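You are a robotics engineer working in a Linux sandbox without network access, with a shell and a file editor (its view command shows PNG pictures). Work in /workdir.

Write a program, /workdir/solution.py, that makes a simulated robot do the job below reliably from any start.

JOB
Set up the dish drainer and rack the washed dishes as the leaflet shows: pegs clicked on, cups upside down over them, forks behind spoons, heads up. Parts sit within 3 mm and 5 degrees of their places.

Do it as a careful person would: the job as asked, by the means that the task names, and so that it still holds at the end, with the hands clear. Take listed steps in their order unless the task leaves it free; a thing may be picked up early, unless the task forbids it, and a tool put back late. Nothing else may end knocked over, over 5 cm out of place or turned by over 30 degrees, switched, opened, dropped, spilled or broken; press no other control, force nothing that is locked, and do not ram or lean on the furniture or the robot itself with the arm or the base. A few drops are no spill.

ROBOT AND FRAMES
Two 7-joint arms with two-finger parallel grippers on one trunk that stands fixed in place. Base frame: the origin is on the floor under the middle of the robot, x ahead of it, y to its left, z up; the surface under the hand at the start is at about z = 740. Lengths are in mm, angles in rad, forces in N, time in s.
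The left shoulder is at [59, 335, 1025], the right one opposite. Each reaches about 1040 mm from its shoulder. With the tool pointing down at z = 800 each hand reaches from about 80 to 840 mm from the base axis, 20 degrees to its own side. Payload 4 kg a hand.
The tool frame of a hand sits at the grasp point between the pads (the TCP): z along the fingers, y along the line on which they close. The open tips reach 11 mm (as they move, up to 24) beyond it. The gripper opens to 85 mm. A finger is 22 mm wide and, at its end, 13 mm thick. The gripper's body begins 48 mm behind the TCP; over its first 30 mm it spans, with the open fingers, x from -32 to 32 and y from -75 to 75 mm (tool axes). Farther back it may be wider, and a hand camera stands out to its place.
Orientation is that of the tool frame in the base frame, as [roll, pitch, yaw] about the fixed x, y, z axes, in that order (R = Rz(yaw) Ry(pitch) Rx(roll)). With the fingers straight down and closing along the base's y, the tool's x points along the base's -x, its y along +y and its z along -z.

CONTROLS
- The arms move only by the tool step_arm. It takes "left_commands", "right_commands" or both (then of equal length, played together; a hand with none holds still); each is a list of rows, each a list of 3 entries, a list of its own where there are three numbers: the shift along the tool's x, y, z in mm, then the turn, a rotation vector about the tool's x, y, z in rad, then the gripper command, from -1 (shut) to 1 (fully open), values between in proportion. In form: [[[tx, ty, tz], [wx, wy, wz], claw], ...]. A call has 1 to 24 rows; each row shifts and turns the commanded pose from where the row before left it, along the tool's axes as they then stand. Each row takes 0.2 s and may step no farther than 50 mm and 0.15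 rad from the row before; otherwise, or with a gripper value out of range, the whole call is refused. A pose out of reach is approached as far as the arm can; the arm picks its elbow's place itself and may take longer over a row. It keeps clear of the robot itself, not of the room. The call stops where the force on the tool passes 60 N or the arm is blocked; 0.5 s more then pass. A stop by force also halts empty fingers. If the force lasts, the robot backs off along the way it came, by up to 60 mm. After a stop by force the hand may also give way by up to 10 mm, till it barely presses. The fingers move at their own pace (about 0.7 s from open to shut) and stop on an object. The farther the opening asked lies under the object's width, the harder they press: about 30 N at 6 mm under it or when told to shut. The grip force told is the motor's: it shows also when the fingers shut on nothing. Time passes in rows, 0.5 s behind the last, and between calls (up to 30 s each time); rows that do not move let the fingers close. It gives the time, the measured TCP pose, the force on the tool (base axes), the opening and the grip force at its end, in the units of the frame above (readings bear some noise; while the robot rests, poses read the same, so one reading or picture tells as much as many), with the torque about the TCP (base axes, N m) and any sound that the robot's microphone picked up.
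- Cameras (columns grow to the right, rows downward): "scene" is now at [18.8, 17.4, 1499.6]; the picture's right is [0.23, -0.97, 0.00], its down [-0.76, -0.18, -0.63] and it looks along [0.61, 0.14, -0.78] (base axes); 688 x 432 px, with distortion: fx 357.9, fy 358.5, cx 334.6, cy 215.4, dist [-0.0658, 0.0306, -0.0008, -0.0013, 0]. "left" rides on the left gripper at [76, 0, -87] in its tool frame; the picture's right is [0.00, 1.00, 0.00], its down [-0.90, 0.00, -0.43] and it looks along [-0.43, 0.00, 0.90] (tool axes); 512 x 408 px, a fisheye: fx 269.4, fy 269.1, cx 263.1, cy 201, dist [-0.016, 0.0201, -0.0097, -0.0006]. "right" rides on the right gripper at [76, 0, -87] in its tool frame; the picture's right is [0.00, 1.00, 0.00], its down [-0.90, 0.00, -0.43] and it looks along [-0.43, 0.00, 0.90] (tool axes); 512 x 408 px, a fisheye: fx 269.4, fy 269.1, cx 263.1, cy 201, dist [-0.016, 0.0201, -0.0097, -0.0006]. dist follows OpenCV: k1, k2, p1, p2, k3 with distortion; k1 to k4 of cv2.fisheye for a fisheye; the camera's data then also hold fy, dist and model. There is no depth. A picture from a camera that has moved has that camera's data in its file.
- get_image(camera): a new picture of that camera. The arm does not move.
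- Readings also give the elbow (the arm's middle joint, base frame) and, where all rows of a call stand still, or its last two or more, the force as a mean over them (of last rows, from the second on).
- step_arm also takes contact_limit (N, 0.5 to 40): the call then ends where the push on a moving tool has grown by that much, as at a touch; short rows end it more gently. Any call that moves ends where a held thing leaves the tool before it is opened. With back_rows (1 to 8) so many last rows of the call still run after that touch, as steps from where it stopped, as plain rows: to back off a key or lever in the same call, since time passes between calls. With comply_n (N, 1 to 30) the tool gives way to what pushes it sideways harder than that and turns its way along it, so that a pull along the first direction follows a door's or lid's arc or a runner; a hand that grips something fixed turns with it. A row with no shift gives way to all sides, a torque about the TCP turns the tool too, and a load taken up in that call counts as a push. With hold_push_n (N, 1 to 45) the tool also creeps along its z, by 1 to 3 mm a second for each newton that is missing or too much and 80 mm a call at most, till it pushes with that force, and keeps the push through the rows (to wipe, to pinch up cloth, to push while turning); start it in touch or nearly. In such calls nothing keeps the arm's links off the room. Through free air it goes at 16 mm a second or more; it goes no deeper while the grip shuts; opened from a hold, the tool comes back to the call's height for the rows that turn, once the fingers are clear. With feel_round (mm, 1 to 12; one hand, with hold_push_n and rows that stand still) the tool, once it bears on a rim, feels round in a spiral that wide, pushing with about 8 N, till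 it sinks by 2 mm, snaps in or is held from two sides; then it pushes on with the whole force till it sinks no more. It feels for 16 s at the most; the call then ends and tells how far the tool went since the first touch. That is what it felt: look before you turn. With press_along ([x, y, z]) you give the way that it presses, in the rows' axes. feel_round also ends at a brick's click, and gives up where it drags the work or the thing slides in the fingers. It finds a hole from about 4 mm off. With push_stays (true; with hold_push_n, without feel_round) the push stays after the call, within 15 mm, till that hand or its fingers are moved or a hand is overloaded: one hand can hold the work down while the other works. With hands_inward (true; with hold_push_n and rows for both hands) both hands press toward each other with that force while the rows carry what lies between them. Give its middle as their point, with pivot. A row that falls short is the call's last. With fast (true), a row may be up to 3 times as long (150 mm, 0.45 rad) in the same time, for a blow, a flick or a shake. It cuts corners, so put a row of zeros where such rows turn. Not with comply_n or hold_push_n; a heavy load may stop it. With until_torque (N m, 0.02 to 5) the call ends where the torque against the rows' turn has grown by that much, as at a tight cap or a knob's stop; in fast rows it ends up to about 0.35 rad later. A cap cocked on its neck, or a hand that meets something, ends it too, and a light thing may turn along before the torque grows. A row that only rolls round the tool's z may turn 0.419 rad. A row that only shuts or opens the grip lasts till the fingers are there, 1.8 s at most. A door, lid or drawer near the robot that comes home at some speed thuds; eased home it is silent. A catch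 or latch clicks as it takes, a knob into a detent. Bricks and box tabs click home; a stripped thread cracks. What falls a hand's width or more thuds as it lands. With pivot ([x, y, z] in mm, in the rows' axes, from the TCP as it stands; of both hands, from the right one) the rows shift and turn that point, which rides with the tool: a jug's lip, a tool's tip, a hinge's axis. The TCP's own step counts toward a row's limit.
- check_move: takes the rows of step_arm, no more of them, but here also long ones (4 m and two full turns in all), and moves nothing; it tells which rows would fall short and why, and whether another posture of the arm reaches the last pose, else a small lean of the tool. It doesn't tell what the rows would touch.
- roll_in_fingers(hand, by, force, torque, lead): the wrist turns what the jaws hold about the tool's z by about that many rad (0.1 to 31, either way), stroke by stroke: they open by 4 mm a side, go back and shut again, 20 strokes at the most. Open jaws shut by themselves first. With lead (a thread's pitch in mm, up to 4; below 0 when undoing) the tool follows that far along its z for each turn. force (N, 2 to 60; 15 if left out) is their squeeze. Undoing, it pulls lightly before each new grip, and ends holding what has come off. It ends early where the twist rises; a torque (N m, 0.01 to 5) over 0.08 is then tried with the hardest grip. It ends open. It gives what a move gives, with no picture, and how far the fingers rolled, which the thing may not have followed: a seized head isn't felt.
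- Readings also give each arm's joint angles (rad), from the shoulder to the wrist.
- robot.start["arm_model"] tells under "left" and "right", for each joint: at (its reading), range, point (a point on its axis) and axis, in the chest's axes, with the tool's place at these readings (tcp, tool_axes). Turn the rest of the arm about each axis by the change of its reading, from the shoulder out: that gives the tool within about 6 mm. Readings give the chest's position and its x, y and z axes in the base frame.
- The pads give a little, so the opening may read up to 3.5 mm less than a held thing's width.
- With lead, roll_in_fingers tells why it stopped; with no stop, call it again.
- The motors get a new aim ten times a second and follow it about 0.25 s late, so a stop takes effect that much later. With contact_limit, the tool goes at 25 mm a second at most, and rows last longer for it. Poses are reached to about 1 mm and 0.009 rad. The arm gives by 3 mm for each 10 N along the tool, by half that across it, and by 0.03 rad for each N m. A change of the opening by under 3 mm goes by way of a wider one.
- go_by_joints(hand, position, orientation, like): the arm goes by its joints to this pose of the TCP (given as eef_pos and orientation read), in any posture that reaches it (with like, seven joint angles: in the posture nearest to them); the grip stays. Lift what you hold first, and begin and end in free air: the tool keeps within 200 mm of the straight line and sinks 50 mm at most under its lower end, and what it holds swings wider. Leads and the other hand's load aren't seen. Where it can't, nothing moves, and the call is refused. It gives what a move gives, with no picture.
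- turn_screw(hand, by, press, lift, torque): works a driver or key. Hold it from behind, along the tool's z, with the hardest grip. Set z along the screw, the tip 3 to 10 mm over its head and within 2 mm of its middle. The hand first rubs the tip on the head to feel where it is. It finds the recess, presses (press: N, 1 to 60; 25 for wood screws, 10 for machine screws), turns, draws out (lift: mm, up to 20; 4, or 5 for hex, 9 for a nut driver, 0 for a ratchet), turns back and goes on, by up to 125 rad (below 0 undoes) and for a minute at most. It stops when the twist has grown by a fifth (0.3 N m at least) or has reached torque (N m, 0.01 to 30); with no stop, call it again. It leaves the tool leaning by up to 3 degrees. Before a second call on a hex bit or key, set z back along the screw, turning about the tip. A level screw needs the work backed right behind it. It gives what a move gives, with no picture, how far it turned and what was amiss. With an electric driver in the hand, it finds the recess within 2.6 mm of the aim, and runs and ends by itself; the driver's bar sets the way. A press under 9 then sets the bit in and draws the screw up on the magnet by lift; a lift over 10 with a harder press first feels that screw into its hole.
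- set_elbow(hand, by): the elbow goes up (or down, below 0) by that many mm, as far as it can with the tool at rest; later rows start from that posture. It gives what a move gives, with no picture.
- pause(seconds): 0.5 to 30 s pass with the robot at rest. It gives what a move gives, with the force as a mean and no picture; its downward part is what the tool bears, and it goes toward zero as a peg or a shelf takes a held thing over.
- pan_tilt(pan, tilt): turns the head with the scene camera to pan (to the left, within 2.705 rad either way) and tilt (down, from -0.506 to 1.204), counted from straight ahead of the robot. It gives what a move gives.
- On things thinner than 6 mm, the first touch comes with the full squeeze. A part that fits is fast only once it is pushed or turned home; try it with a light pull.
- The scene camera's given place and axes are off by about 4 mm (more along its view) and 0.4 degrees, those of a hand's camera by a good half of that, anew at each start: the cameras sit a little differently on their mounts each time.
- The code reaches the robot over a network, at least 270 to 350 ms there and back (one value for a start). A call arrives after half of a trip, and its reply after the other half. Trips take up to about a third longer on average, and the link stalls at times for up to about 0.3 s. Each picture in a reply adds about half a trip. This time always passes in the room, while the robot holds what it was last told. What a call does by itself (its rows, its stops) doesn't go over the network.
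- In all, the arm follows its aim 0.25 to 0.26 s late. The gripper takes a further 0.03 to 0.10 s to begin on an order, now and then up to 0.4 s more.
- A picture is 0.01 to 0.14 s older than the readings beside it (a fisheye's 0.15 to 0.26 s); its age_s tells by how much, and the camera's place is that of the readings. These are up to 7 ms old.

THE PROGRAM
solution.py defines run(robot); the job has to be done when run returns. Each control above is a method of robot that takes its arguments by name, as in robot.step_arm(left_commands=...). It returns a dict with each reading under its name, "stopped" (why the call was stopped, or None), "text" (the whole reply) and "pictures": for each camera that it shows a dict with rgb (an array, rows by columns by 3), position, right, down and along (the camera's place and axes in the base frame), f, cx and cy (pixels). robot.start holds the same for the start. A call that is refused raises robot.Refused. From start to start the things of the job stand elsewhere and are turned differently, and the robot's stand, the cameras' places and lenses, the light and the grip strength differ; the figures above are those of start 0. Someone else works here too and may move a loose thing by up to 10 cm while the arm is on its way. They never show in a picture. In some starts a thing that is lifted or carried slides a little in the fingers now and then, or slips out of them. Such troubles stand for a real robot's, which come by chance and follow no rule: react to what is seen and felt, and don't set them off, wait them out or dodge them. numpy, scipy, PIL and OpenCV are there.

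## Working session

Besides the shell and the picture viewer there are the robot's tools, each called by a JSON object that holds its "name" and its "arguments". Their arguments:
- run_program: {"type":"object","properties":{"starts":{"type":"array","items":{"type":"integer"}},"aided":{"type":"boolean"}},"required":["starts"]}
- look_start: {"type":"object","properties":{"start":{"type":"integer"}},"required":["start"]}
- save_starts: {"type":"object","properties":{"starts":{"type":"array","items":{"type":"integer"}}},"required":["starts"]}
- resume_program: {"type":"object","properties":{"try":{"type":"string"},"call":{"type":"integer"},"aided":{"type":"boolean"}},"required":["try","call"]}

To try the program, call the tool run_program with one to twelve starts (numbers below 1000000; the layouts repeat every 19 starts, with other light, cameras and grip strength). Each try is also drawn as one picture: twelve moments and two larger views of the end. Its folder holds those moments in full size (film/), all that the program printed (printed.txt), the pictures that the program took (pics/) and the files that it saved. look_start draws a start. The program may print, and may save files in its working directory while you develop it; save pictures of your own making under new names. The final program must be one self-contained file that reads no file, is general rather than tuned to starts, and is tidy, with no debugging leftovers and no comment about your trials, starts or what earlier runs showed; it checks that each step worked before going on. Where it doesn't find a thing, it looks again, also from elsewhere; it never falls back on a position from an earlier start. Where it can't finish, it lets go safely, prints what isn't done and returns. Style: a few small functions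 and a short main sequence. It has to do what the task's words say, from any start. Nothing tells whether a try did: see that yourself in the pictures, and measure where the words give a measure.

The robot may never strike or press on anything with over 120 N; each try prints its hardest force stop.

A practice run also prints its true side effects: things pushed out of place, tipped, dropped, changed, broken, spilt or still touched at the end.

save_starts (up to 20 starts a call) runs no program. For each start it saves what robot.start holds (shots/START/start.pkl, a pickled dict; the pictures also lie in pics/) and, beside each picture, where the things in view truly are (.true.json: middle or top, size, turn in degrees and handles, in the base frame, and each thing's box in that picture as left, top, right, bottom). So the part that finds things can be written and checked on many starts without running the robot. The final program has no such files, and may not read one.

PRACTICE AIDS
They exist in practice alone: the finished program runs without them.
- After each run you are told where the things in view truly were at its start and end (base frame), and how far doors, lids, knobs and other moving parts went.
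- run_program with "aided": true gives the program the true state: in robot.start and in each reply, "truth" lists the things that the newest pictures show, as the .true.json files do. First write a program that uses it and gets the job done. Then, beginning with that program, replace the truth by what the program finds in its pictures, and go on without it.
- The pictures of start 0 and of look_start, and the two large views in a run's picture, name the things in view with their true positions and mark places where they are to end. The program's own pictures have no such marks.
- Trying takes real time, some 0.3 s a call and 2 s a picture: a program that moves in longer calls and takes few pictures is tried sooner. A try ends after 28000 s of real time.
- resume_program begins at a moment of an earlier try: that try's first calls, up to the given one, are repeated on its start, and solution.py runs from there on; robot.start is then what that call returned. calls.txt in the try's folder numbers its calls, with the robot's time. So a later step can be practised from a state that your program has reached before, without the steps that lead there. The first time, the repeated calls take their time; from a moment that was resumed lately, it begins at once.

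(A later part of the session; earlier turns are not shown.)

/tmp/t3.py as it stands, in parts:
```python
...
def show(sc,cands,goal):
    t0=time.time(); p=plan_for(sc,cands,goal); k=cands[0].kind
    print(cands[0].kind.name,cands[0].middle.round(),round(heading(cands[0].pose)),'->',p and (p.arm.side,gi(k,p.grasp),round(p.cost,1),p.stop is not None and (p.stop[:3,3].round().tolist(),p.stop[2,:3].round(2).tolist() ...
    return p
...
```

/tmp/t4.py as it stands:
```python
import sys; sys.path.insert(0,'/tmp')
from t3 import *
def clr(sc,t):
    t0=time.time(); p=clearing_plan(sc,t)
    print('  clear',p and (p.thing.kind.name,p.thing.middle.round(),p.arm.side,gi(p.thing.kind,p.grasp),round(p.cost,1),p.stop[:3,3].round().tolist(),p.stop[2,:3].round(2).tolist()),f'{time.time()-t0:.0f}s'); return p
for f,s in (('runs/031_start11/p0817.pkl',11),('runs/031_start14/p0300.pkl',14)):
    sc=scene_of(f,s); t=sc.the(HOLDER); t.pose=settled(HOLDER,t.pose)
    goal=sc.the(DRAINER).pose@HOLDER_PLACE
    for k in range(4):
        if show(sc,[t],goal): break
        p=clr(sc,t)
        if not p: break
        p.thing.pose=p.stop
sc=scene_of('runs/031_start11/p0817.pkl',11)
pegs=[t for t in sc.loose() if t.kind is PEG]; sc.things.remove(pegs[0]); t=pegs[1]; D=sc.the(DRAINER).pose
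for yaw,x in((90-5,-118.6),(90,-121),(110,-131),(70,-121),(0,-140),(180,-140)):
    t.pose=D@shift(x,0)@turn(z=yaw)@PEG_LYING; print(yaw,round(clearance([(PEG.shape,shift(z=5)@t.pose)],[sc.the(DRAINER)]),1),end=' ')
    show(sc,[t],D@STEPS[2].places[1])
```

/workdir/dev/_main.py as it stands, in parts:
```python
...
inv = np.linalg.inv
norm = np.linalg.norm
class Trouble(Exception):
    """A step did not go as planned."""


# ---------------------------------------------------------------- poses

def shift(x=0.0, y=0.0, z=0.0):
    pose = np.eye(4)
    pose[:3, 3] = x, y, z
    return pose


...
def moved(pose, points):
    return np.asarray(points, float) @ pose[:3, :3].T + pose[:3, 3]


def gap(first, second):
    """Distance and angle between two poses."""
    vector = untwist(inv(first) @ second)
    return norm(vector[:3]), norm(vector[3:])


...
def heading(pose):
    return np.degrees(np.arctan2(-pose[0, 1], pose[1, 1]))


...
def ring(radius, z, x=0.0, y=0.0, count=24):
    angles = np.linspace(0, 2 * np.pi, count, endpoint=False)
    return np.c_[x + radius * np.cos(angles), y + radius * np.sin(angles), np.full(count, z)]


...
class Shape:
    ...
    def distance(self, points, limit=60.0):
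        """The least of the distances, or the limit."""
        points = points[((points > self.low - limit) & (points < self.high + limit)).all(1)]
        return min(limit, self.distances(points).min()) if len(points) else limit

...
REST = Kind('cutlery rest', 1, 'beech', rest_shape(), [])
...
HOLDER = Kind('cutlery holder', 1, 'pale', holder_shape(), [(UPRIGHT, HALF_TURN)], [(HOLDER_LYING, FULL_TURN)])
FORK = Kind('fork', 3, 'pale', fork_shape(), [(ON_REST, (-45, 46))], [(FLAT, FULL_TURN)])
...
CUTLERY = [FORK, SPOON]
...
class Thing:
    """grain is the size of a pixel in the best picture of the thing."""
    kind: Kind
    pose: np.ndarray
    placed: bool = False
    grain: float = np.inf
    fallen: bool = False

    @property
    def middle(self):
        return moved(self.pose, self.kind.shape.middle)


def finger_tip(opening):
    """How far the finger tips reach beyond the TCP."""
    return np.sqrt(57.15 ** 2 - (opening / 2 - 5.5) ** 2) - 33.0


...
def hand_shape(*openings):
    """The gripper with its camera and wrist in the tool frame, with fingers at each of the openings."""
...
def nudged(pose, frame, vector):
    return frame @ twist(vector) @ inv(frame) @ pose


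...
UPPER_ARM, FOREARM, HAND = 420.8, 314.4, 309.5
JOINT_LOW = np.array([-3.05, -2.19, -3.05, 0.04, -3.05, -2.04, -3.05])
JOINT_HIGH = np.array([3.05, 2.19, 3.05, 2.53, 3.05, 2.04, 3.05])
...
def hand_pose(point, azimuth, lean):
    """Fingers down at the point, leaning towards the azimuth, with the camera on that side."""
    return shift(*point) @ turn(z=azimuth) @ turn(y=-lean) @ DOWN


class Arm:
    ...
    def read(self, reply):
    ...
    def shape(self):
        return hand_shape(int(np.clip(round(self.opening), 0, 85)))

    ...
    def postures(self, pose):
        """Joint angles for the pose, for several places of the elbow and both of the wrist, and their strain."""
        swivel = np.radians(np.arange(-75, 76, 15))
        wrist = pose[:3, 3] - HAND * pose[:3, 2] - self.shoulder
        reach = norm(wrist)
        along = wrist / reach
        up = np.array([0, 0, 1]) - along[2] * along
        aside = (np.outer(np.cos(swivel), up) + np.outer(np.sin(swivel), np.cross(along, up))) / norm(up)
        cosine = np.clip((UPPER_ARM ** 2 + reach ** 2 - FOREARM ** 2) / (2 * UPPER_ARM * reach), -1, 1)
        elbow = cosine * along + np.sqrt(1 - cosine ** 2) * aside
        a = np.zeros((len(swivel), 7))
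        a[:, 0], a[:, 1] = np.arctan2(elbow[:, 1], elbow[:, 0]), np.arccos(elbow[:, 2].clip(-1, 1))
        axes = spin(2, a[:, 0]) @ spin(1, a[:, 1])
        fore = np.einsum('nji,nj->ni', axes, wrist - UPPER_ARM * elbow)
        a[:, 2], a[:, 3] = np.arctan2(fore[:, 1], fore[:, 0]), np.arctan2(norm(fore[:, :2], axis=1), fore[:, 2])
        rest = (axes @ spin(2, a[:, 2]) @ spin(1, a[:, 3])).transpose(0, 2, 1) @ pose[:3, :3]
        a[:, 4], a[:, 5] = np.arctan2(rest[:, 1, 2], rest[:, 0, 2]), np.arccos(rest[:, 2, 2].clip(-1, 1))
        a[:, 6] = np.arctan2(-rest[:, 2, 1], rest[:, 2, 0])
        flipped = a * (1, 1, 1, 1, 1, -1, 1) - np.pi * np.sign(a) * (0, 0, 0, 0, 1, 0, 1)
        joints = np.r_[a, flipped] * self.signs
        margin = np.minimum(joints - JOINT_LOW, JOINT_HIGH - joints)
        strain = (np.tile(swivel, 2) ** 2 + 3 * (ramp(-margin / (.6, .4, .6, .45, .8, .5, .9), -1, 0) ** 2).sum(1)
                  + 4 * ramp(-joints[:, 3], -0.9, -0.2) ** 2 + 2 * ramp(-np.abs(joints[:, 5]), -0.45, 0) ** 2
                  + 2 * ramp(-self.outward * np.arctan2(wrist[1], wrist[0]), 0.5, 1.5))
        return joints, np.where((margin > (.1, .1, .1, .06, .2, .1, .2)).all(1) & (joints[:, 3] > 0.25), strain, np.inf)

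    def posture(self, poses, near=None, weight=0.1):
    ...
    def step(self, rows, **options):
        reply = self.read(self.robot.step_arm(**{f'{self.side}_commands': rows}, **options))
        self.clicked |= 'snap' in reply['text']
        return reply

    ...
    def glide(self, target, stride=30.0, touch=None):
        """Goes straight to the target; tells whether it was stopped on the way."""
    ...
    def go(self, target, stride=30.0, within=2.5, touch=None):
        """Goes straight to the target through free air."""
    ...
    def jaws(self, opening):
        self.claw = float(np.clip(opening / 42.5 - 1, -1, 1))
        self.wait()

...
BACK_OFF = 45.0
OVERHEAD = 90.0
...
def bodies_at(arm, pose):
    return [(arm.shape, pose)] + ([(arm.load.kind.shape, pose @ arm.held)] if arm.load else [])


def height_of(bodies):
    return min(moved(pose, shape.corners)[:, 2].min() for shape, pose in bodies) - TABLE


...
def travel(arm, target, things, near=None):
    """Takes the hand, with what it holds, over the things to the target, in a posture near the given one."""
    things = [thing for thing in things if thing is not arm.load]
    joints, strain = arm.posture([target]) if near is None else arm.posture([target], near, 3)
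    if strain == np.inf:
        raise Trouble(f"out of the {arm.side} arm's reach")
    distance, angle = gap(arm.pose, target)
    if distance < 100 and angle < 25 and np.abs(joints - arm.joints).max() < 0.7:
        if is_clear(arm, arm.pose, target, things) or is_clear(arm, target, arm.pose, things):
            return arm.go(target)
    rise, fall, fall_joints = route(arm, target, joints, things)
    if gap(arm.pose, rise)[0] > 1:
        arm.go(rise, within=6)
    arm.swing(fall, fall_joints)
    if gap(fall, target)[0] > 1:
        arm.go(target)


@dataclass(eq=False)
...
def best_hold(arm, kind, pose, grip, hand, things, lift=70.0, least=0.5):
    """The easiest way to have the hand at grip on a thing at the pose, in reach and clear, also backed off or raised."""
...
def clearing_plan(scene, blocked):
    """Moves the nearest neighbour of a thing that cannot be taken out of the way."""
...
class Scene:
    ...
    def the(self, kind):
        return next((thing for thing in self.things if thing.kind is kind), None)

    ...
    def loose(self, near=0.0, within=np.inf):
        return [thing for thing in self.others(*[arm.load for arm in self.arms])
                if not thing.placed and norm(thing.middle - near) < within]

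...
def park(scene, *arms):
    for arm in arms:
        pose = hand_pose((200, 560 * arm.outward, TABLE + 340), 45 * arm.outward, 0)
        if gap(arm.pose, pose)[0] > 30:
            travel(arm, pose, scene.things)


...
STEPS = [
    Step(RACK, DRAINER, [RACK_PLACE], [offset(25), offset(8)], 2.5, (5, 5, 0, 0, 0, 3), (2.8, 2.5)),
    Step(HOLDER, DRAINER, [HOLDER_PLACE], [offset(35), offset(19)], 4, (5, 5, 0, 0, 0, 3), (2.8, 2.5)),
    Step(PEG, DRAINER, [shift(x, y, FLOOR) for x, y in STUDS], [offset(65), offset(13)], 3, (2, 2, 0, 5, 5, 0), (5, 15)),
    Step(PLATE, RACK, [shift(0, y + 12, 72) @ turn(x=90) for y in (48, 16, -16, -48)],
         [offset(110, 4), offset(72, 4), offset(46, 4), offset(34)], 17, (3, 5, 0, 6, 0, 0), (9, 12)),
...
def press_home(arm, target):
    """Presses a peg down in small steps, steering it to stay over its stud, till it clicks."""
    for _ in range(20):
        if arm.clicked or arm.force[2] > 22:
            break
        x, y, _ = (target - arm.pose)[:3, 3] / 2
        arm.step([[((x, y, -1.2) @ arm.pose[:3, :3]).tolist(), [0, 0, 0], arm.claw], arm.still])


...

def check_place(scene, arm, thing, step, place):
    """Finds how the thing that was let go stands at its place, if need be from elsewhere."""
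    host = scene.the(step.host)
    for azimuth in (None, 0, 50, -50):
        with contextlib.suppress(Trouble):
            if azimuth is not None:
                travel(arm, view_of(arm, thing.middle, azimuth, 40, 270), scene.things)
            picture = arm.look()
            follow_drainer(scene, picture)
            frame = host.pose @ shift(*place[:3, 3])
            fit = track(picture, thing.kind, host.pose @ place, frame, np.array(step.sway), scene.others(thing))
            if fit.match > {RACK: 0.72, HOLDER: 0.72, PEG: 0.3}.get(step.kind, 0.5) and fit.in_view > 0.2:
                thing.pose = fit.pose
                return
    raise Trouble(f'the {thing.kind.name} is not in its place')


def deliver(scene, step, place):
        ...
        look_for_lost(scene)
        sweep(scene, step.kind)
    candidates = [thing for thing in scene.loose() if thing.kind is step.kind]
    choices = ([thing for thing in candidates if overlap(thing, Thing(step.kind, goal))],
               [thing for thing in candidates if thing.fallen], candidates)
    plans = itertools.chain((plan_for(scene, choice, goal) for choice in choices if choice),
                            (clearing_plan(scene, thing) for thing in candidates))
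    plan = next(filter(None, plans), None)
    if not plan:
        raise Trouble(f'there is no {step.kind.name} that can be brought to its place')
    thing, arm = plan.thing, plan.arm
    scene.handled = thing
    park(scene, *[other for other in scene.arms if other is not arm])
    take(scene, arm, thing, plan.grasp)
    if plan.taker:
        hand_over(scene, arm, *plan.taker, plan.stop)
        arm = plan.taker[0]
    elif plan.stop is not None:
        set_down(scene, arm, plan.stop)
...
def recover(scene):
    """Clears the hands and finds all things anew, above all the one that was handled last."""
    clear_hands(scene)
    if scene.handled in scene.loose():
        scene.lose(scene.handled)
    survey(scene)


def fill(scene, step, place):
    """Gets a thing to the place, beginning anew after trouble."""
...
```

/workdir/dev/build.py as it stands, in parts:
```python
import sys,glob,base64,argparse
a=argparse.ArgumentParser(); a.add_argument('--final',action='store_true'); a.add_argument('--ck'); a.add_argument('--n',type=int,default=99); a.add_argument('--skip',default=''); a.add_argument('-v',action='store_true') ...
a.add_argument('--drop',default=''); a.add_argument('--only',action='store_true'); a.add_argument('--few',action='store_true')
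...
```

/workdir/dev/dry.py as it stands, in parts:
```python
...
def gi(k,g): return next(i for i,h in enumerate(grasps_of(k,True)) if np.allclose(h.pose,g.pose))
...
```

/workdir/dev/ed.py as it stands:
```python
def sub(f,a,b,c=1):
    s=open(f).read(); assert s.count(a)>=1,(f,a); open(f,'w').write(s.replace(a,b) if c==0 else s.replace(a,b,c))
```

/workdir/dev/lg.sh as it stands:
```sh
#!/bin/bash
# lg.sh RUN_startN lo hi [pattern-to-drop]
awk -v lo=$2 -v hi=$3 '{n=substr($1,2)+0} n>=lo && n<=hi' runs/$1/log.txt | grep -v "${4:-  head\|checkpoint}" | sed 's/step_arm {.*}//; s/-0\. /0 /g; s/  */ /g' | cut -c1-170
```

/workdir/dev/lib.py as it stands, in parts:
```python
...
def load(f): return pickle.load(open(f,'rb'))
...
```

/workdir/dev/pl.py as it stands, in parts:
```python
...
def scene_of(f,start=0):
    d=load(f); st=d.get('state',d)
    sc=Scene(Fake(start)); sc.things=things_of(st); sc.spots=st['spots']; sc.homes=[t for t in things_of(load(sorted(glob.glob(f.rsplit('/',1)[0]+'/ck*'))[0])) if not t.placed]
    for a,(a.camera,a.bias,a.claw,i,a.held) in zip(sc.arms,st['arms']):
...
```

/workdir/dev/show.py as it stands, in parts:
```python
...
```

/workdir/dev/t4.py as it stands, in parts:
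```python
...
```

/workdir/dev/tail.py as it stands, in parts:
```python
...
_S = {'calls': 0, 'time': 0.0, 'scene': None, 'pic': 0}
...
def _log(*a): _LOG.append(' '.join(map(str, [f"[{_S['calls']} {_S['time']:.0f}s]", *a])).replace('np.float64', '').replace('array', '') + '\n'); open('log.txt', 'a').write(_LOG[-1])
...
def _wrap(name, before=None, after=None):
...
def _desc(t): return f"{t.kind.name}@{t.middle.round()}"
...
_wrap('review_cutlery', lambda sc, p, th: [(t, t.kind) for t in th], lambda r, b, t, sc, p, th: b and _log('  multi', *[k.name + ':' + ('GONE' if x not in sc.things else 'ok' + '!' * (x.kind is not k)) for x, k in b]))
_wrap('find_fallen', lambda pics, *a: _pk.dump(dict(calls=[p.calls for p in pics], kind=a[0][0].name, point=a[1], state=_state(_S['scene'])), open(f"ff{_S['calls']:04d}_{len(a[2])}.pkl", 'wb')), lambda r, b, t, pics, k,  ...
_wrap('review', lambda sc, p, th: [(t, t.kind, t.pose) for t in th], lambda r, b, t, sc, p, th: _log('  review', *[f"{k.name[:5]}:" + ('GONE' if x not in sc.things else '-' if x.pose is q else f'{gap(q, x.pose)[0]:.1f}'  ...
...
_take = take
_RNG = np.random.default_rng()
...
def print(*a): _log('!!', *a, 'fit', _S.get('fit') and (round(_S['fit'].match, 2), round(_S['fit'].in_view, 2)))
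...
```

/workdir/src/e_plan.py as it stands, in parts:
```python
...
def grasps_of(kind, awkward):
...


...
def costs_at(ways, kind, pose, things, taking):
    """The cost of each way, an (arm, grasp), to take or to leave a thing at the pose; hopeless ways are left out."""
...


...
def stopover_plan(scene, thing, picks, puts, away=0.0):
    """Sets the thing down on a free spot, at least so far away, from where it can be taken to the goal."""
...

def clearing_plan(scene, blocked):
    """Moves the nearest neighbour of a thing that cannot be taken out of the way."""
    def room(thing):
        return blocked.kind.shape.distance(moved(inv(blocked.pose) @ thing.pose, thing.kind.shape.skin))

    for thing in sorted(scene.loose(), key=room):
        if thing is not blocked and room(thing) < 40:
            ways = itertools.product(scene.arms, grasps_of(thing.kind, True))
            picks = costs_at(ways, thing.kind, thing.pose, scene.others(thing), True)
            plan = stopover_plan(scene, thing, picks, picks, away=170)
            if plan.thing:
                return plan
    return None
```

View /workdir/runs/032_start21/film.png

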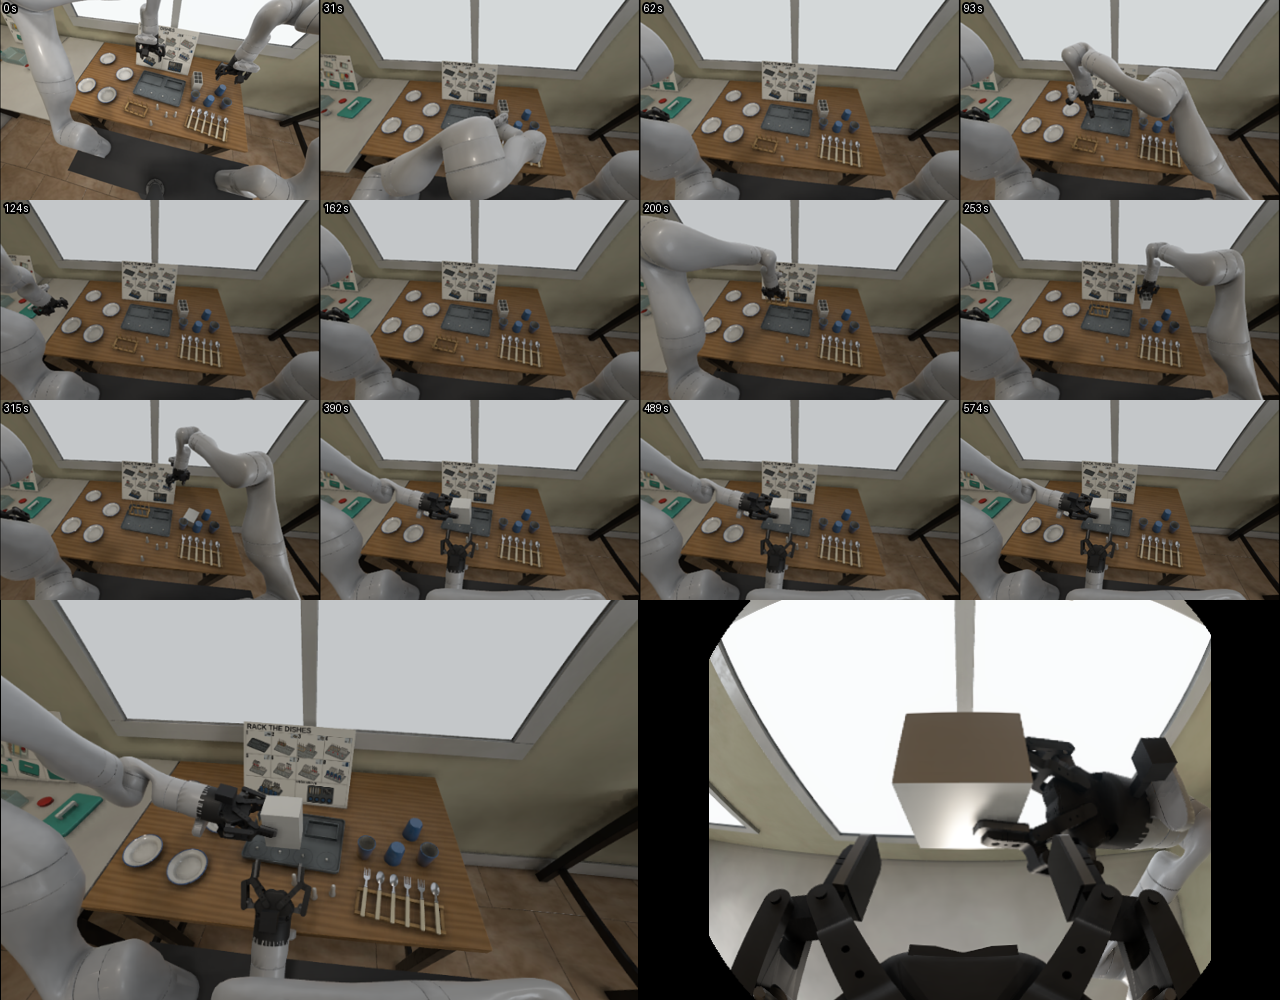

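```bash
cd /workdir; grep -l "fell short" runs/0[23]*/log.txt; grep -h "fell short" runs/0[23][0-9]_*/log.txt | grep -v "the right hand fell short. fit" | head; cat > /tmp/t6.py <<'E'
import sys; sys.path.insert(0,'/workdir/dev')
from lib import *
d=load('runs/032_start21/p0124.pkl'); T=d['tool']; print(T, moved(T,(0,0,-HAND)), moved(T,(0,0,-HAND-95)))
r=[]
for f in glob.glob('runs/03[02]_start*/p0*.pkl')+glob.glob('runs/02[47]_start*/p0*.pkl'):
    d=load(f)
    if d['tool'] is not None: w=moved(d['tool'],(0,0,-HAND)); r.append((round(norm(w[:2])),w.round().tolist(),f[5:],d['where'][0]))
for x in sorted(r)[:14]: print(x)
E
python /tmp/t6.py; python dev/show.py 032 20 167 169 171 480 482 484 542 544 546
```

```text
runs/032_start21/log.txt
    raise Trouble(f'the {self.side} hand fell short')
<run_path>.Trouble: the right hand fell short
[[   0.5     0.      0.87  343.72]
 [  -0.      1.     -0.    101.21]
 [  -0.87   -0.      0.5  1037.66]
 [   0.      0.      0.      1.  ]] [ 75.41 101.43 883.39] [ -6.95 101.5  836.04]
(126, [75.0, 101.0, 883.0], '032_start21/p0124.pkl', 'hand_over')
(170, [170.0, -12.0, 967.0], '032_start26/p0646.pkl', 'check_place')
(198, [191.0, -51.0, 971.0], '032_start26/p0589.pkl', 'check_place')
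(203, [203.0, -15.0, 982.0], '032_start26/p0528.pkl', 'check_place')
(212, [212.0, -15.0, 954.0], '032_start26/p0643.pkl', 'put')
(218, [218.0, 3.0, 969.0], '024_start5/p0563.pkl', 'check_place')
(220, [220.0, -5.0, 1161.0], '024_start5/p0187.pkl', 'check_place')
(233, [230.0, 37.0, 1000.0], '024_start5/p0501.pkl', 'check_place')
(236, [230.0, -53.0, 1169.0], '032_start26/p0635.pkl', 'put')
(240, [234.0, -51.0, 954.0], '032_start26/p0586.pkl', 'put')
(242, [230.0, 73.0, 1002.0], '024_start5/p0472.pkl', 'check_place')
(244, [244.0, -16.0, 967.0], '032_start26/p0525.pkl', 'put')
(253, [143.0, -208.0, 1085.0], '032_start26/p0006.pkl', 'calibrate')
(253, [250.0, 36.0, 995.0], '024_start5/p0391.pkl', 'check_place')
```

View /workdir/out/a.png

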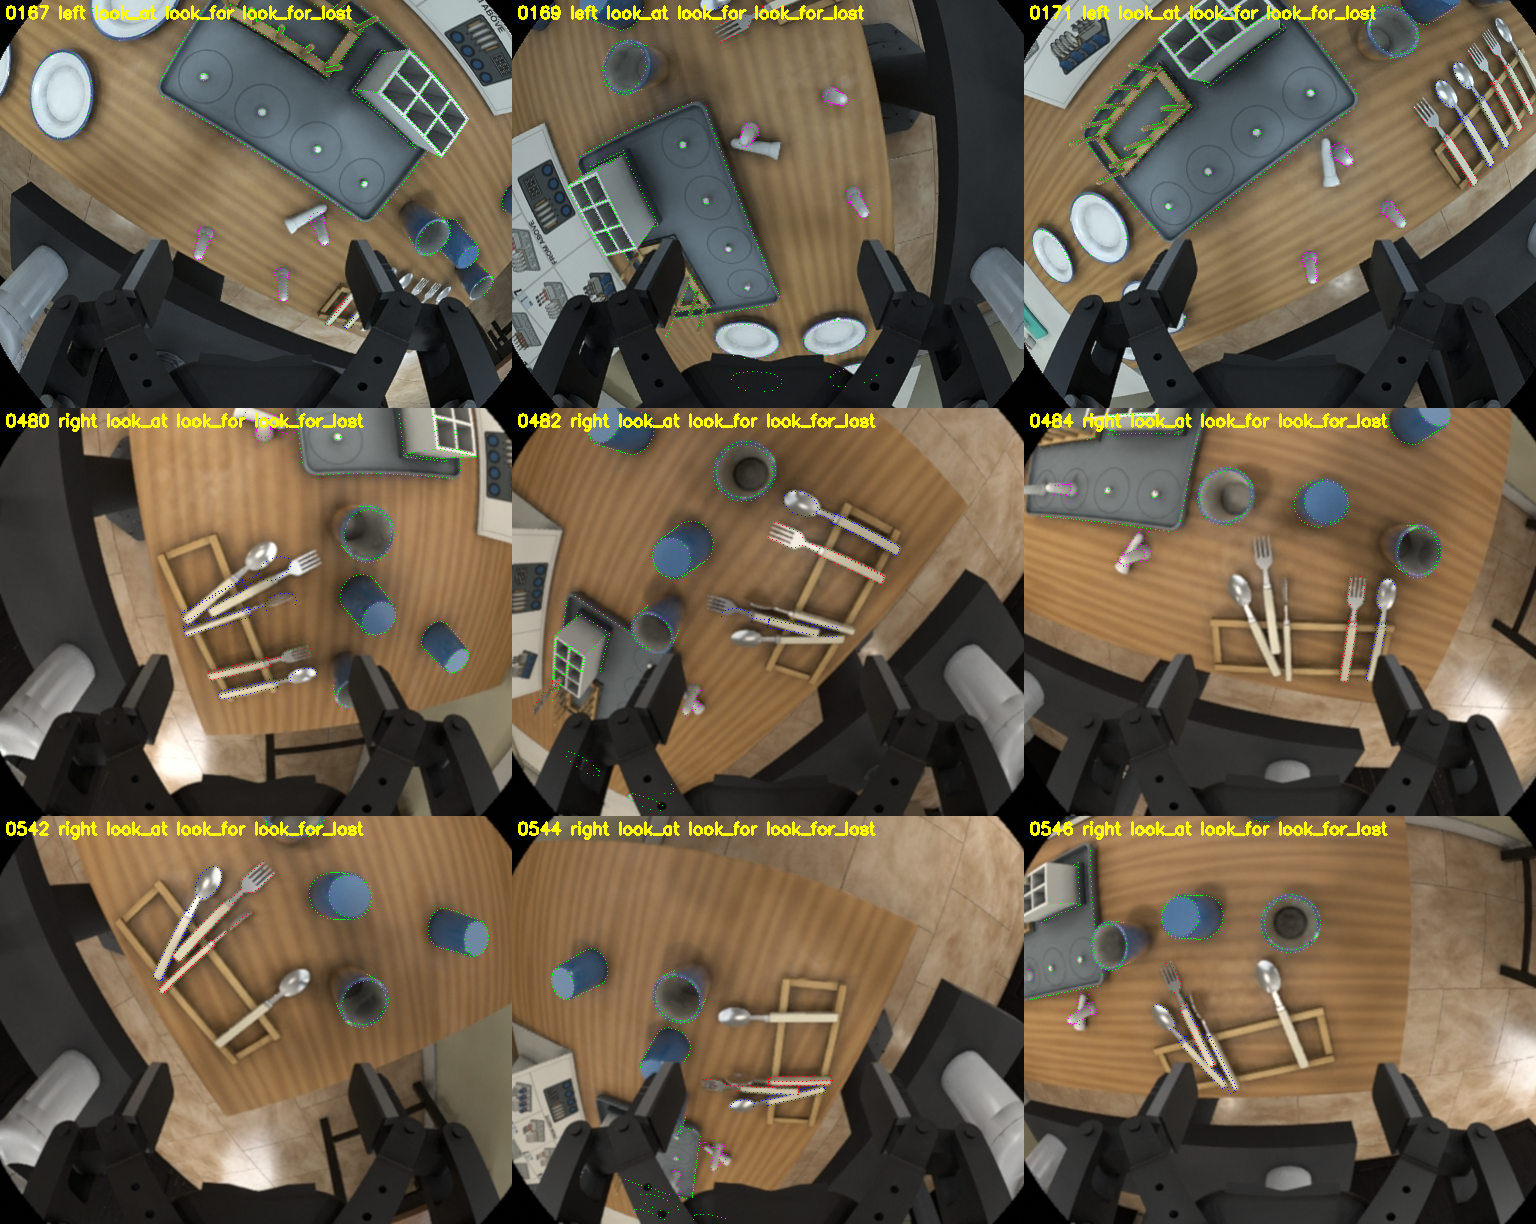

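```bash
cd /workdir; dev/lg.sh 032_start20 240 327 | grep -v "review\|host\|stud" | cut -c1-120; echo; dev/lg.sh 032_start26 325 407 | grep -v "review\|host\|stud"| cut -c1-120; echo;  dev/lg.sh 032_start26 257 294 | grep -v "review\|host\|stud\|~"| cut -c1-120; echo;  dev/lg.sh 032_start25 281 316 | grep -v "review\|host\|stud\|~"| cut -c1-120
```

```text
[248 701s] closed 14.0 of 14.5 slide [-0.8 0. -0.2 0 -0.1 0 ] F [ 0.3 -0.2 1. ]
[250 702s] load [0 0. 0 0. 0 0.] match 0.59 view 0.33 open 14.0
[255 718s] load [0 0. 0 0. 0 0.] match 0.64 view 0.33 open 14.0
[261 730s] touch right at [528.6 100.2 799.8] rel [12.7 -0.4 -6.2 0.5 0 0.3] F [-1.4 -1.2 -0.8] open 14.0
[261 730s] seat False calls 4 to [-0.4 0.5 8.1] 0.6deg F [-1.4 -1.2 -0.8]
[266 737s] load [-2.1 0.1 5.2 0. 5.7 0. ] match 0.65 view 0.26 open 14.0
[268 742s] load [0 0. 0 0. 0. 0.] match 0.56 view 0.26 open 14.0
[274 754s] touch right at [529.4 96.5 805. ] rel [12.2 0.5 -8.2 -0.3 0.2 0.2] F [-0.1 -0.2 0.6] open 14.0
[278 759s] touch right at [528.7 94.7 805. ] rel [12.2 -0.2 -8.2 0.1 0.2 -0.1] F [ 0.3 -0.2 0.5] open 14.0
[282 764s] touch right at [529.8 97.2 805.3] rel [11.9 0.9 -9.2 -0.3 -0.4 0.1] F [-0.1 -0.3 1.5] open 14.0
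[286 769s] touch right at [527.6 96.4 804.9] rel [12.1 0.4 -8.2 0 0.3 0 ] F [-1. 0.6 0.5] open 14.0
[288 772s] touch right at [530.9 97.7 805.1] rel [12.9 0.3 -7.2 0 -0.2 -0.1] F [-0.2 -0.5 1.5] open 14.0
[288 772s] seat False calls 18 to [2. 1.2 8.8] 0.3deg F [-0.2 -0.5 1.5]
[292 778s] load [0 0. 0 0. 0. 0.] match 0.68 view 0.26 open 14.0
[298 790s] touch right at [528.4 97. 805. ] rel [12.4 -0.5 -7.7 -0.1 0 0.2] F [0.5 0.3 0.7] open 14.0
[302 795s] touch right at [529.5 94.9 805. ] rel [12.2 0.6 -8.1 0.1 0.2 0 ] F [-0.2 -0.4 0.7] open 14.0
[304 798s] touch right at [528.4 98.3 805. ] rel [12.2 -0.5 -8.1 0. -0.2 -0.1] F [0.2 0.5 0.6] open 14.0
[308 803s] touch right at [526.9 96.9 805. ] rel [12.4 -0.3 -7.8 0.1 0.1 -0.3] F [0.9 0.1 1.4] open 14.0
[311 807s] touch right at [530. 96.5 805.2] rel [12.3 -0.6 -8.3 0 0.1 0 ] F [-1.7 0.7 1.4] open 14.0
[313 810s] touch right at [527.2 95.2 805.4] rel [12.7 0. -8. 0 0.1 -0.1] F [ 0.8 -0.4 0. ] open 14.0
[317 815s] touch right at [526.7 99.1 804.8] rel [12.5 -0.5 -7.3 0. 0.1 0 ] F [-0.1 -0.2 0.7] open 14.0
[321 820s] touch right at [530.7 93.5 805.1] rel [11.5 0.1 -9.3 0. 0.1 0 ] F [-0.5 0.8 0.9] open 14.0
[325 825s] touch right at [530.9 99.1 804.9] rel [12.6 0.3 -7.4 0 0.1 0. ] F [ 0.1 -0.7 0.4] open 14.0
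[325 825s] seat False calls 31 to [2. 2.5 8.5] 0.1deg F [ 0.1 -0.7 0.4]
[327 829s] !! Trying again: the peg does not go into its place. fit ((0.85), (0.61))
[327 829s] CLEAR [(None, 85.3, ([ 200.1, 559.8, 1079.7])), ('peg', 14.0, ([531.8, 97.8, 861.3]))]

[333 1036s] closed 14.1 of 14.5 slide [0.4 0. 0.6 0. 0.2 0. ] F [ 0.3 -0.5 0.1]
[335 1038s] load [ 0. 0. 0. 0. 0 0.] match 0.59 view 0.34 open 14.1
[340 1054s] load [ 0.2 0. 7. 0 4.5 0. ] match 0.46 view 0.36 open 14.1
[342 1058s] load [-6.2 0.1 0.8 0 5.2 0. ] match 0.79 view 0.33 open 14.1
[344 1062s] load [0 0. 0 0 0. 0.] match 0.81 view 0.33 open 14.1
[349 1073s] touch right at [427.1 46.4 804.1] rel [13.3 0.2 -7.4 -0.2 -0.1 0.3] F [-0.2 0.4 1.9] open 14.1
[349 1073s] seat False calls 3 to [ 0.2 -0.4 9.2] 0.4deg F [-0.2 0.4 1.9]
[353 1078s] load [ 0. 0. 0 0 0 0.] match 0.76 view 0.33 open 14.1
[359 1090s] touch right at [426.6 46.7 804.1] rel [13.4 -0.3 -7.2 0.1 0.5 -0.4] F [0.2 0.3 0.8] open 14.1
[362 1094s] touch right at [425.6 45. 804. ] rel [13.3 -1.3 -7.1 0 0.2 0.2] F [-0.3 0.2 0.9] open 14.1
[366 1100s] touch right at [427.4 48.1 804.2] rel [13.4 0.5 -7.4 -0.3 0.2 -0.2] F [ 0. -0.1 1.1] open 14.1
[368 1102s] touch right at [426.4 47.1 804.2] rel [13.7 1.2 -6.8 0.4 -0.3 -0.1] F [0.1 0.4 0.7] open 14.1
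[370 1105s] touch right at [428.1 46.6 804.2] rel [13.4 -0.5 -7.3 0 0.3 0.2] F [ 1. -0.3 1.9] open 14.1
[370 1105s] seat False calls 15 to [ 1.2 -0.2 9.3] 0.4deg F [ 1. -0.3 1.9]
[374 1110s] load [0 0. 0 0 0 0.] match 0.69 view 0.33 open 14.1
[380 1123s] touch right at [427.5 46.5 804.3] rel [13.5 0.7 -7.4 0. -0.2 0.1] F [0. 0.2 1. ] open 14.1
[384 1128s] touch right at [426.7 44.9 804.2] rel [13.4 -0.1 -7.3 0.1 0.1 -0.3] F [0. 0.8 1.4] open 14.1
[386 1131s] touch right at [427.5 49.1 804.4] rel [14. 0.7 -6.7 0.1 0.1 -0.3] F [ 0.3 -0.7 1.9] open 14.1
[390 1136s] touch right at [425.3 46.7 804.2] rel [13.5 0.2 -7.2 0.1 0.1 -0.3] F [-0.2 -0.2 0.7] open 14.1
[393 1140s] touch right at [429. 47.1 804.2] rel [13.7 0.5 -6.9 -0.3 0.1 0. ] F [ 1.1 -0.3 1.4] open 14.1
[397 1145s] touch right at [424.8 45.1 803.9] rel [13.3 -0.3 -7. -0.1 0.1 0.1] F [0.1 0.1 1.6] open 14.1
[401 1150s] touch right at [424.8 48.4 804.2] rel [13.5 -0.3 -7.2 -0.1 0.1 0.1] F [ 0.3 -1. 1.5] open 14.1
[403 1153s] touch right at [428.8 45.2 804.5] rel [13.8 0.3 -7.2 0.3 -0.3 -0.2] F [-0.7 0.3 0.1] open 14.1
[405 1156s] touch right at [428. 48.5 804.2] rel [13.5 -0.5 -7.2 -0.1 0.2 0.1] F [ 0.3 -0.2 0.4] open 14.1
[405 1156s] seat False calls 29 to [1.2 1.7 9.3] 0.3deg F [ 0.3 -0.2 0.4]
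[407 1160s] !! Trying again: the peg does not go into its place. fit ((0.89), (0.73))
[407 1160s] CLEAR [(None, 85.2, ([ 200. , 560.2, 1080.4])), ('peg', 14.1, ([427.2, 47.9, 860.3]))]

[267 851s] closed 14.0 of 14.5 slide [-0.3 0. -0.5 0. -0.1 0 ] F [0.2 0.9 0.1]
[269 852s] load [ 2.2 0.1 -5.2 0. -11.5 0. ] match 0.81 view 0.31 open 14.0
[274 870s] load [-1.9 0. 7.6 0. 8.4 0. ] match 0.67 view 0.32 open 14.0
[276 874s] load [0 0. 0 0. 0. 0.] match 0.70 view 0.31 open 14.0
[280 883s] touch left at [428.6 174.3 794.3] rel [ 7.2 -0.1 -3.4 0.1 -0.1 0 ] F [-0.3 -1.3 -4.5] open 14.0
[289 895s] seat True calls 11 to [ 0. -0.6 -2.5] 0.7deg F [1.8 0.1 8.7]
[294 902s] place [0 0. 0. 0 0 -0.] match 0.47 view 1.00 dr [-0.1 -0.8 -2.2]
[294 902s] PLAN peg@[ 399. -192. 770.] right grasp 0 cost 1.1 None 4s

[290 945s] closed 14.5 of 14.5 slide [-0.3 0. -0.2 0. 0.1 0. ] F [-0.2 0.2 0.3]
[292 946s] load [ 1.5 0.1 -1.7 0. 0.2 0. ] match 0.75 view 0.34 open 14.5
[296 960s] load [0.1 0. 0. 0. 0. 0. ] match 0.58 view 0.34 open 14.5
[301 972s] touch right at [614.8 -16.4 790.8] rel [11. 0 -3.9 -0.1 0.4 0. ] F [ 0.1 0.3 -3.5] open 14.5
[310 983s] seat True calls 12 to [ 0.2 -0.4 0.5] 0.5deg F [-2. -3.2 8.8]
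[316 991s] place [ 0. 0. 0. 0 0. 0.] match 0.49 view 1.00 dr [ 0.1 -0.4 0.7]
[316 991s] PLAN fork@[ 508. -426. 758.] right grasp 0 cost 6.3 None 2s
```

```bash
cd /workdir; cat > /tmp/e4.py <<'E'
import sys; sys.path.insert(0,'/workdir/dev')
from ed import sub
A,B,C,D,E,F,G=('src/a_geometry.py','src/b_models.py','src/c_vision.py','src/d_arm.py','src/e_plan.py','src/f_scene.py','src/g_job.py')
sub(A,'''    """A step did not go as planned."""
''','''    """A step did not go as planned."""


class Shortfall(Trouble):
    """An arm could not reach a pose."""
''')
sub(D,"raise Trouble(f'the {self.side} hand fell short')","raise Shortfall(f'the {self.side} hand fell short')")
sub(D,"""        return joints, np.where((margin > (.1, .1, .1, .06, .2, .1, .2)).all(1) & (joints[:, 3] > 0.25), strain, np.inf)
""","""        within_limits = (margin > (.1, .1, .1, .06, .2, .1, .2)).all(1) & (joints[:, 3] > 0.25)
        return joints, np.where(within_limits & (norm((wrist + self.shoulder)[:2]) > TRUNK), strain, np.inf)
""")
sub(D,"JOINT_LOW =","TRUNK = 125.0\nJOINT_LOW =")
sub(E,"""    if gap(arm.pose, rise)[0] > 1:
        arm.go(rise, within=6)
""","""    try:
        if gap(arm.pose, rise)[0] > 1:
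            arm.go(rise, within=6)
    except Shortfall:
        if height_of(bodies_at(arm, arm.pose)) < OVERHEAD - 10:
            raise
""")
s=open(E).read()
s+='''def slides(scene, blocked):
    """Pieces of cutlery round the blocked one, each with a free slide; those that make most room by the handle first."""
    options = []
    for thing in [piece for piece in scene.loose(blocked.middle, 100) if piece.kind in CUTLERY]:
        skin, others = moved(thing.pose, thing.kind.shape.skin), scene.others(thing)
        handle = skin[thing.kind.shape.skin[:, 2] < 100]

        def rooms(points, things):
            return np.array([other.kind.shape.distance(moved(inv(other.pose), points), 22) for other in things])

        for way in np.r_[ring(14, 0, count=12), ring(26, 0, count=12)]:
            before, *later = (rooms(skin + share * way, others) for share in (0, 0.3, 0.6, 1))
            if (later > before.clip(None, 2) - 2).all() and norm(scene.spots - thing.middle - way, axis=1).min() < 45:
                neighbours = scene.others(thing, scene.the(REST))
                gain = (rooms(handle + way, neighbours) - rooms(handle, neighbours)).sum()
                options.append((gain - norm(way) / 20, thing, way))
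    return [option[1:] for option in sorted(options, key=lambda option: -option[0]) if option[0] > 0]


def finger_on(scene, thing):
    """The arm and the hold with which the shut fingers touch a piece of cutlery from above."""
    tips = [hand_pose(thing.middle + (0, 0, 3), heading(thing.pose) + azimuth, 0) @ shift(y=aside, z=-finger_tip(0))
            for azimuth in (0, 180) for aside in (-4, 0, 4)]
    return min([(arm, best_hold(arm, thing.kind, thing.pose, inv(thing.pose) @ tip, hand_shape(0), scene.others(thing)))
                for arm in scene.arms for tip in tips], key=lambda option: option[1].cost)


'''
open(E,'w').write(s)
sub(G,'''def check_place(''','''def make_room(scene, candidates):
    """Presses lightly on a piece of cutlery that lies too close to another, and slides it aside."""
    for thing, way in itertools.chain(*[slides(scene, candidate) for candidate in candidates]):
        arm, hold = finger_on(scene, thing)
        if hold.cost < np.inf:
            scene.handled = thing
            park(scene, *[other for other in scene.arms if other is not arm])
            arm.jaws(0)
            travel(arm, shift(z=20) @ hold.pose, scene.things, hold.joints)
            if arm.glide(shift(z=-6) @ hold.pose, touch=2):
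                arm.step([arm.still] * 2 + [arm.row(way / 8)] * 8 + [arm.still], hold_push_n=3)
            arm.go(shift(z=BACK_OFF) @ arm.pose)
            return recover(scene)
    raise Trouble('nothing can be taken to the next place')


def check_place(''')
sub(G,"""    if not plan:
        raise Trouble(f'there is no {step.kind.name} that can be brought to its place')
""","""    if not plan:
        return make_room(scene, candidates)
""")
sub(G,"arm.step([[((x, y, -1.2) @ arm.pose[:3, :3]).tolist(), [0, 0, 0], arm.claw], arm.still])","arm.step([arm.row((x, y, -1.2)), arm.still])")
sub(D,"""    @property
    def still(self):
        return [[0, 0, 0], [0, 0, 0], self.claw]
""","""    def row(self, way):
        \"\"\"The command row of a shift in the base frame.\"\"\"
        return [(way @ self.pose[:3, :3]).tolist(), [0, 0, 0], self.claw]

    @property
    def still(self):
        return self.row(np.zeros(3))
""")
sub('dev/tail.py',"_wrap('find_fallen'","""_wrap('finger_on', None, lambda r, b, t, sc, th: _log('NUDGE', _desc(th), r[0].side, round(r[1].cost, 1), *[w for x, w in _S['slides'] if x is th][:1]))
_wrap('slides', None, lambda r, b, t, sc, th: (_S.update(slides=r), _log('  slides', len(r), f'{t:.0f}s')))
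_wrap('find_fallen'""")
E
python /tmp/e4.py; cat > /tmp/t7.py <<'E'
import sys; sys.path.insert(0,'/tmp')
from t3 import *
import _main as M
for f,s,place in (('runs/032_start20/p0546.pkl',1,2),('runs/032_start26/p0619.pkl',7,2)):
    sc=scene_of(f,s)
    for k in range(6):
        cand=[t for t in sc.loose() if t.kind is FORK]
        print([(t.kind.name,t.middle.round().tolist(),round(heading(t.pose))) for t in sc.loose() if t.kind in CUTLERY])
        goal=sc.the(HOLDER).pose@STEPS[4].places[2]
        if show(sc,cand,goal): break
        t0=time.time(); p=clearing_plan(sc,cand[0]); print('clear',p and (p.thing.middle.round(),gi(FORK,p.grasp),p.stop[:3,3]),time.time()-t0)
        t0=time.time(); S=slides(sc,cand[0]); print([(t.middle.round().tolist(),w.round().tolist()) for t,w in S[:4]],time.time()-t0)
        if not S: break
        t,w=S[0]; a,h=finger_on(sc,t); print(a.side,h.cost, h.pose is not None and h.pose[:3,3]); t.pose=shift(*w)@t.pose
E
python /tmp/t7.py
```

```text
[('spoon', [383.0, -208.0, 756.0], 34), ('fork', [429.0, -213.0, 751.0], 21), ('spoon', [384.0, -241.0, 761.0], 105)]
fork [ 429. -213.  751.] 21 -> None 3sTraceback (most recent call last):
  File "/tmp/t7.py", line 11, in <module>
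    t0=time.time(); p=clearing_plan(sc,cand[0]); print('clear',p and (p.thing.middle.round(),gi(FORK,p.grasp),p.stop[:3,3]),time.time()-t0)
                                                                                             ~~^^^^^^^^^^^^^^
  File "/workdir/dev/pl.py", line 9, in gi
    def gi(k,g): return next(i for i,h in enumerate(grasps_of(k,True)) if h is g or np.allclose(h.pose,g.pose))
                        ~~~~^^^^^^^^^^^^^^^^^^^^^^^^^^^^^^^^^^^^^^^^^^^^^^^^^^^^^^^^^^^^^^^^^^^^^^^^^^^^^^^^^^^
StopIteration
```

```bash
cd /workdir; cat > /tmp/e5.py <<'E'
import sys; sys.path.insert(0,'/workdir/dev')
from ed import sub
E='src/e_plan.py'
s=open(E).read(); a=s.index('def clearing_plan'); b=s.index('def slides')
s=s[:a]+'''def clearing_plan(scene, blocked):
    """Sets down elsewhere a neighbour that touches the blocked thing or keeps the hand from it."""
    def room(thing):
        return blocked.kind.shape.distance(moved(inv(blocked.pose) @ thing.pose, thing.kind.shape.skin))

    def picks_of(thing, *without):
        ways = itertools.product(scene.arms, grasps_of(thing.kind, True))
        return costs_at(ways, thing.kind, thing.pose, scene.others(thing, *without), True)

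    for thing in sorted(scene.loose(), key=room):
        if thing is not blocked and (room(thing) < 10 or room(thing) < 50 and picks_of(blocked, thing)):
            picks = picks_of(thing)
            plan = stopover_plan(scene, thing, picks, picks, away=170)
            if plan.thing:
                return plan
    return None


'''+s[b:]
open(E,'w').write(s)
E
python /tmp/e5.py; sed -i 's/gi(FORK,p.grasp)/gi(p.thing.kind,p.grasp)/' /tmp/t7.py; python /tmp/t7.py; python /tmp/t4.py 2>&1 | head -6
```

```text
[('spoon', [383.0, -208.0, 756.0], 34), ('fork', [429.0, -213.0, 751.0], 21), ('spoon', [384.0, -241.0, 761.0], 105)]
fork [ 429. -213.  751.] 21 -> None 4s
clear None 2.294110059738159
[([383.0, -208.0, 756.0], [-13.0, 23.0, 0.0]), ([384.0, -241.0, 761.0], [13.0, -23.0, 0.0]), ([384.0, -241.0, 761.0], [-0.0, -26.0, 0.0]), ([383.0, -208.0, 756.0], [0.0, 26.0, 0.0])] 1.0165948867797852
right 2.075563149484971 [ 381.24 -204.57  782.86]
[('spoon', [370.0, -185.0, 756.0], 34), ('fork', [429.0, -213.0, 751.0], 21), ('spoon', [384.0, -241.0, 761.0], 105)]
fork [ 429. -213.  751.] 21 -> None 3s
clear (array([ 384., -241.,  761.]), 8, array([355.2, -25.2, 758. ])) 1.0391857624053955
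[([384.0, -241.0, 761.0], [-0.0, -26.0, 0.0]), ([384.0, -241.0, 761.0], [13.0, -23.0, 0.0]), ([384.0, -241.0, 761.0], [23.0, -13.0, 0.0]), ([384.0, -241.0, 761.0], [-13.0, -23.0, 0.0])] 1.1182429790496826
right 5.229842832112867 [ 388.01 -240.35  787.68]
[('spoon', [370.0, -185.0, 756.0], 34), ('fork', [429.0, -213.0, 751.0], 21), ('spoon', [384.0, -267.0, 761.0], 105)]
fork [ 429. -213.  751.] 21 -> ('right', 5, np.float64(10.7), False) 1s
[('spoon', [335.0, -333.0, 758.0], 16), ('spoon', [340.0, -454.0, 758.0], 4), ('fork', [337.0, -359.0, 758.0], 18)]
fork [ 337. -359.  758.] 18 -> None 3s
clear None 0.7189133167266846
[([335.0, -333.0, 758.0], [0.0, 14.0, 0.0]), ([335.0, -333.0, 758.0], [-7.0, 12.0, 0.0]), ([335.0, -333.0, 758.0], [-12.0, 7.0, 0.0]), ([337.0, -359.0, 758.0], [-7.0, -12.0, 0.0])] 0.6678106784820557
right 2.854154189207925 [ 334.21 -329.13  784.88]
[('spoon', [335.0, -319.0, 758.0], 16), ('spoon', [340.0, -454.0, 758.0], 4), ('fork', [337.0, -359.0, 758.0], 18)]
fork [ 337. -359.  758.] 18 -> ('right', 2, np.float64(9.0), False) 1s
cutlery holder [ 759. -274.  769.] -22 -> None 3s
  clear ('cup', array([ 710., -227.,  776.]), 'right', 13, np.float64(22.6), [483.0, -10.0, 762.0], [-1.0, 0.0, 0.09]) 3s
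cutlery holder [ 759. -274.  769.] -22 -> ('right', 10, np.float64(11.4), ([495.0, 21.0, 940.0], [0.0, -1.0, 0.0], 0)) 3s
cutlery holder [ 808. -338.  769.] 32 -> None 3s
  clear ('cup', array([ 738., -366.,  776.]), 'right', 1, np.float64(3.8), [530.0, -40.0, 812.0], [0.0, 0.0, -1.0]) 5s
cutlery holder [ 808. -338.  769.] 32 -> ('right', 9, np.float64(9.5), ([510.0, 41.0, 1060.0], [0.0, -1.0, 0.0], 0)) 2s
```

```bash
cd /workdir; python - <<'E'
import sys; sys.path.insert(0,'/workdir/dev')
from ed import sub
sub('src/e_plan.py',"""    tips = [hand_pose(thing.middle + (0, 0, 3), heading(thing.pose) + azimuth, 0) @ shift(y=aside, z=-finger_tip(0))
            for azimuth in (0, 180) for aside in (-4, 0, 4)]
""","""    along = np.degrees(np.arctan2(thing.pose[1, 2], thing.pose[0, 2]))
    tips = [hand_pose(thing.middle + (0, 0, 3), azimuth, 0) @ shift(y=aside, z=-finger_tip(0))
            for azimuth in (along, along + 180) for aside in (-4, 0, 4)]
""")
E
cat > dev/exp_jam.py <<'E'

def experiment(sc):
    fill(sc, STEPS[1], STEPS[1].places[0])
    row = sorted([t for t in sc.loose() if t.kind in CUTLERY], key=lambda t: t.middle[1])
    for i, sign, yaw, dz in ((1, -1, 0, 4), (3, 1, 18, 25)):
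        try:
            thing = min([t for t in sc.loose() if t.kind in CUTLERY], key=lambda t: norm(t.middle - row[i].middle)); sc.handled = thing
            arm, grasp = next(iter(costs_at(itertools.product(sc.arms, grasps_of(thing.kind, False)), thing.kind, thing.pose, sc.others(thing), True)))
            before = thing.pose; _take(sc, arm, thing, grasp)
            goal = nudged(before, shift(*moved(before, thing.kind.shape.middle)), [_RNG.uniform(-8, 8), sign * _RNG.uniform(16, 26), dz + 8, 0, 0, _RNG.uniform(-1, 1) * yaw])
            arm.glide(goal @ inv(arm.held), touch=3); _log('DROP', _desc(thing))
            arm.jaws(grasp.release); arm.load = None; arm.go(shift(z=45) @ arm.pose)
        except (Trouble, StopIteration) as e: print(e)
        recover(sc)
E
python dev/build.py --exp dev/exp_jam.py --skip "plate rack,peg,plate,cup" --drop "fork spoon" --caps 800,1900
```

```text
(no output)
```

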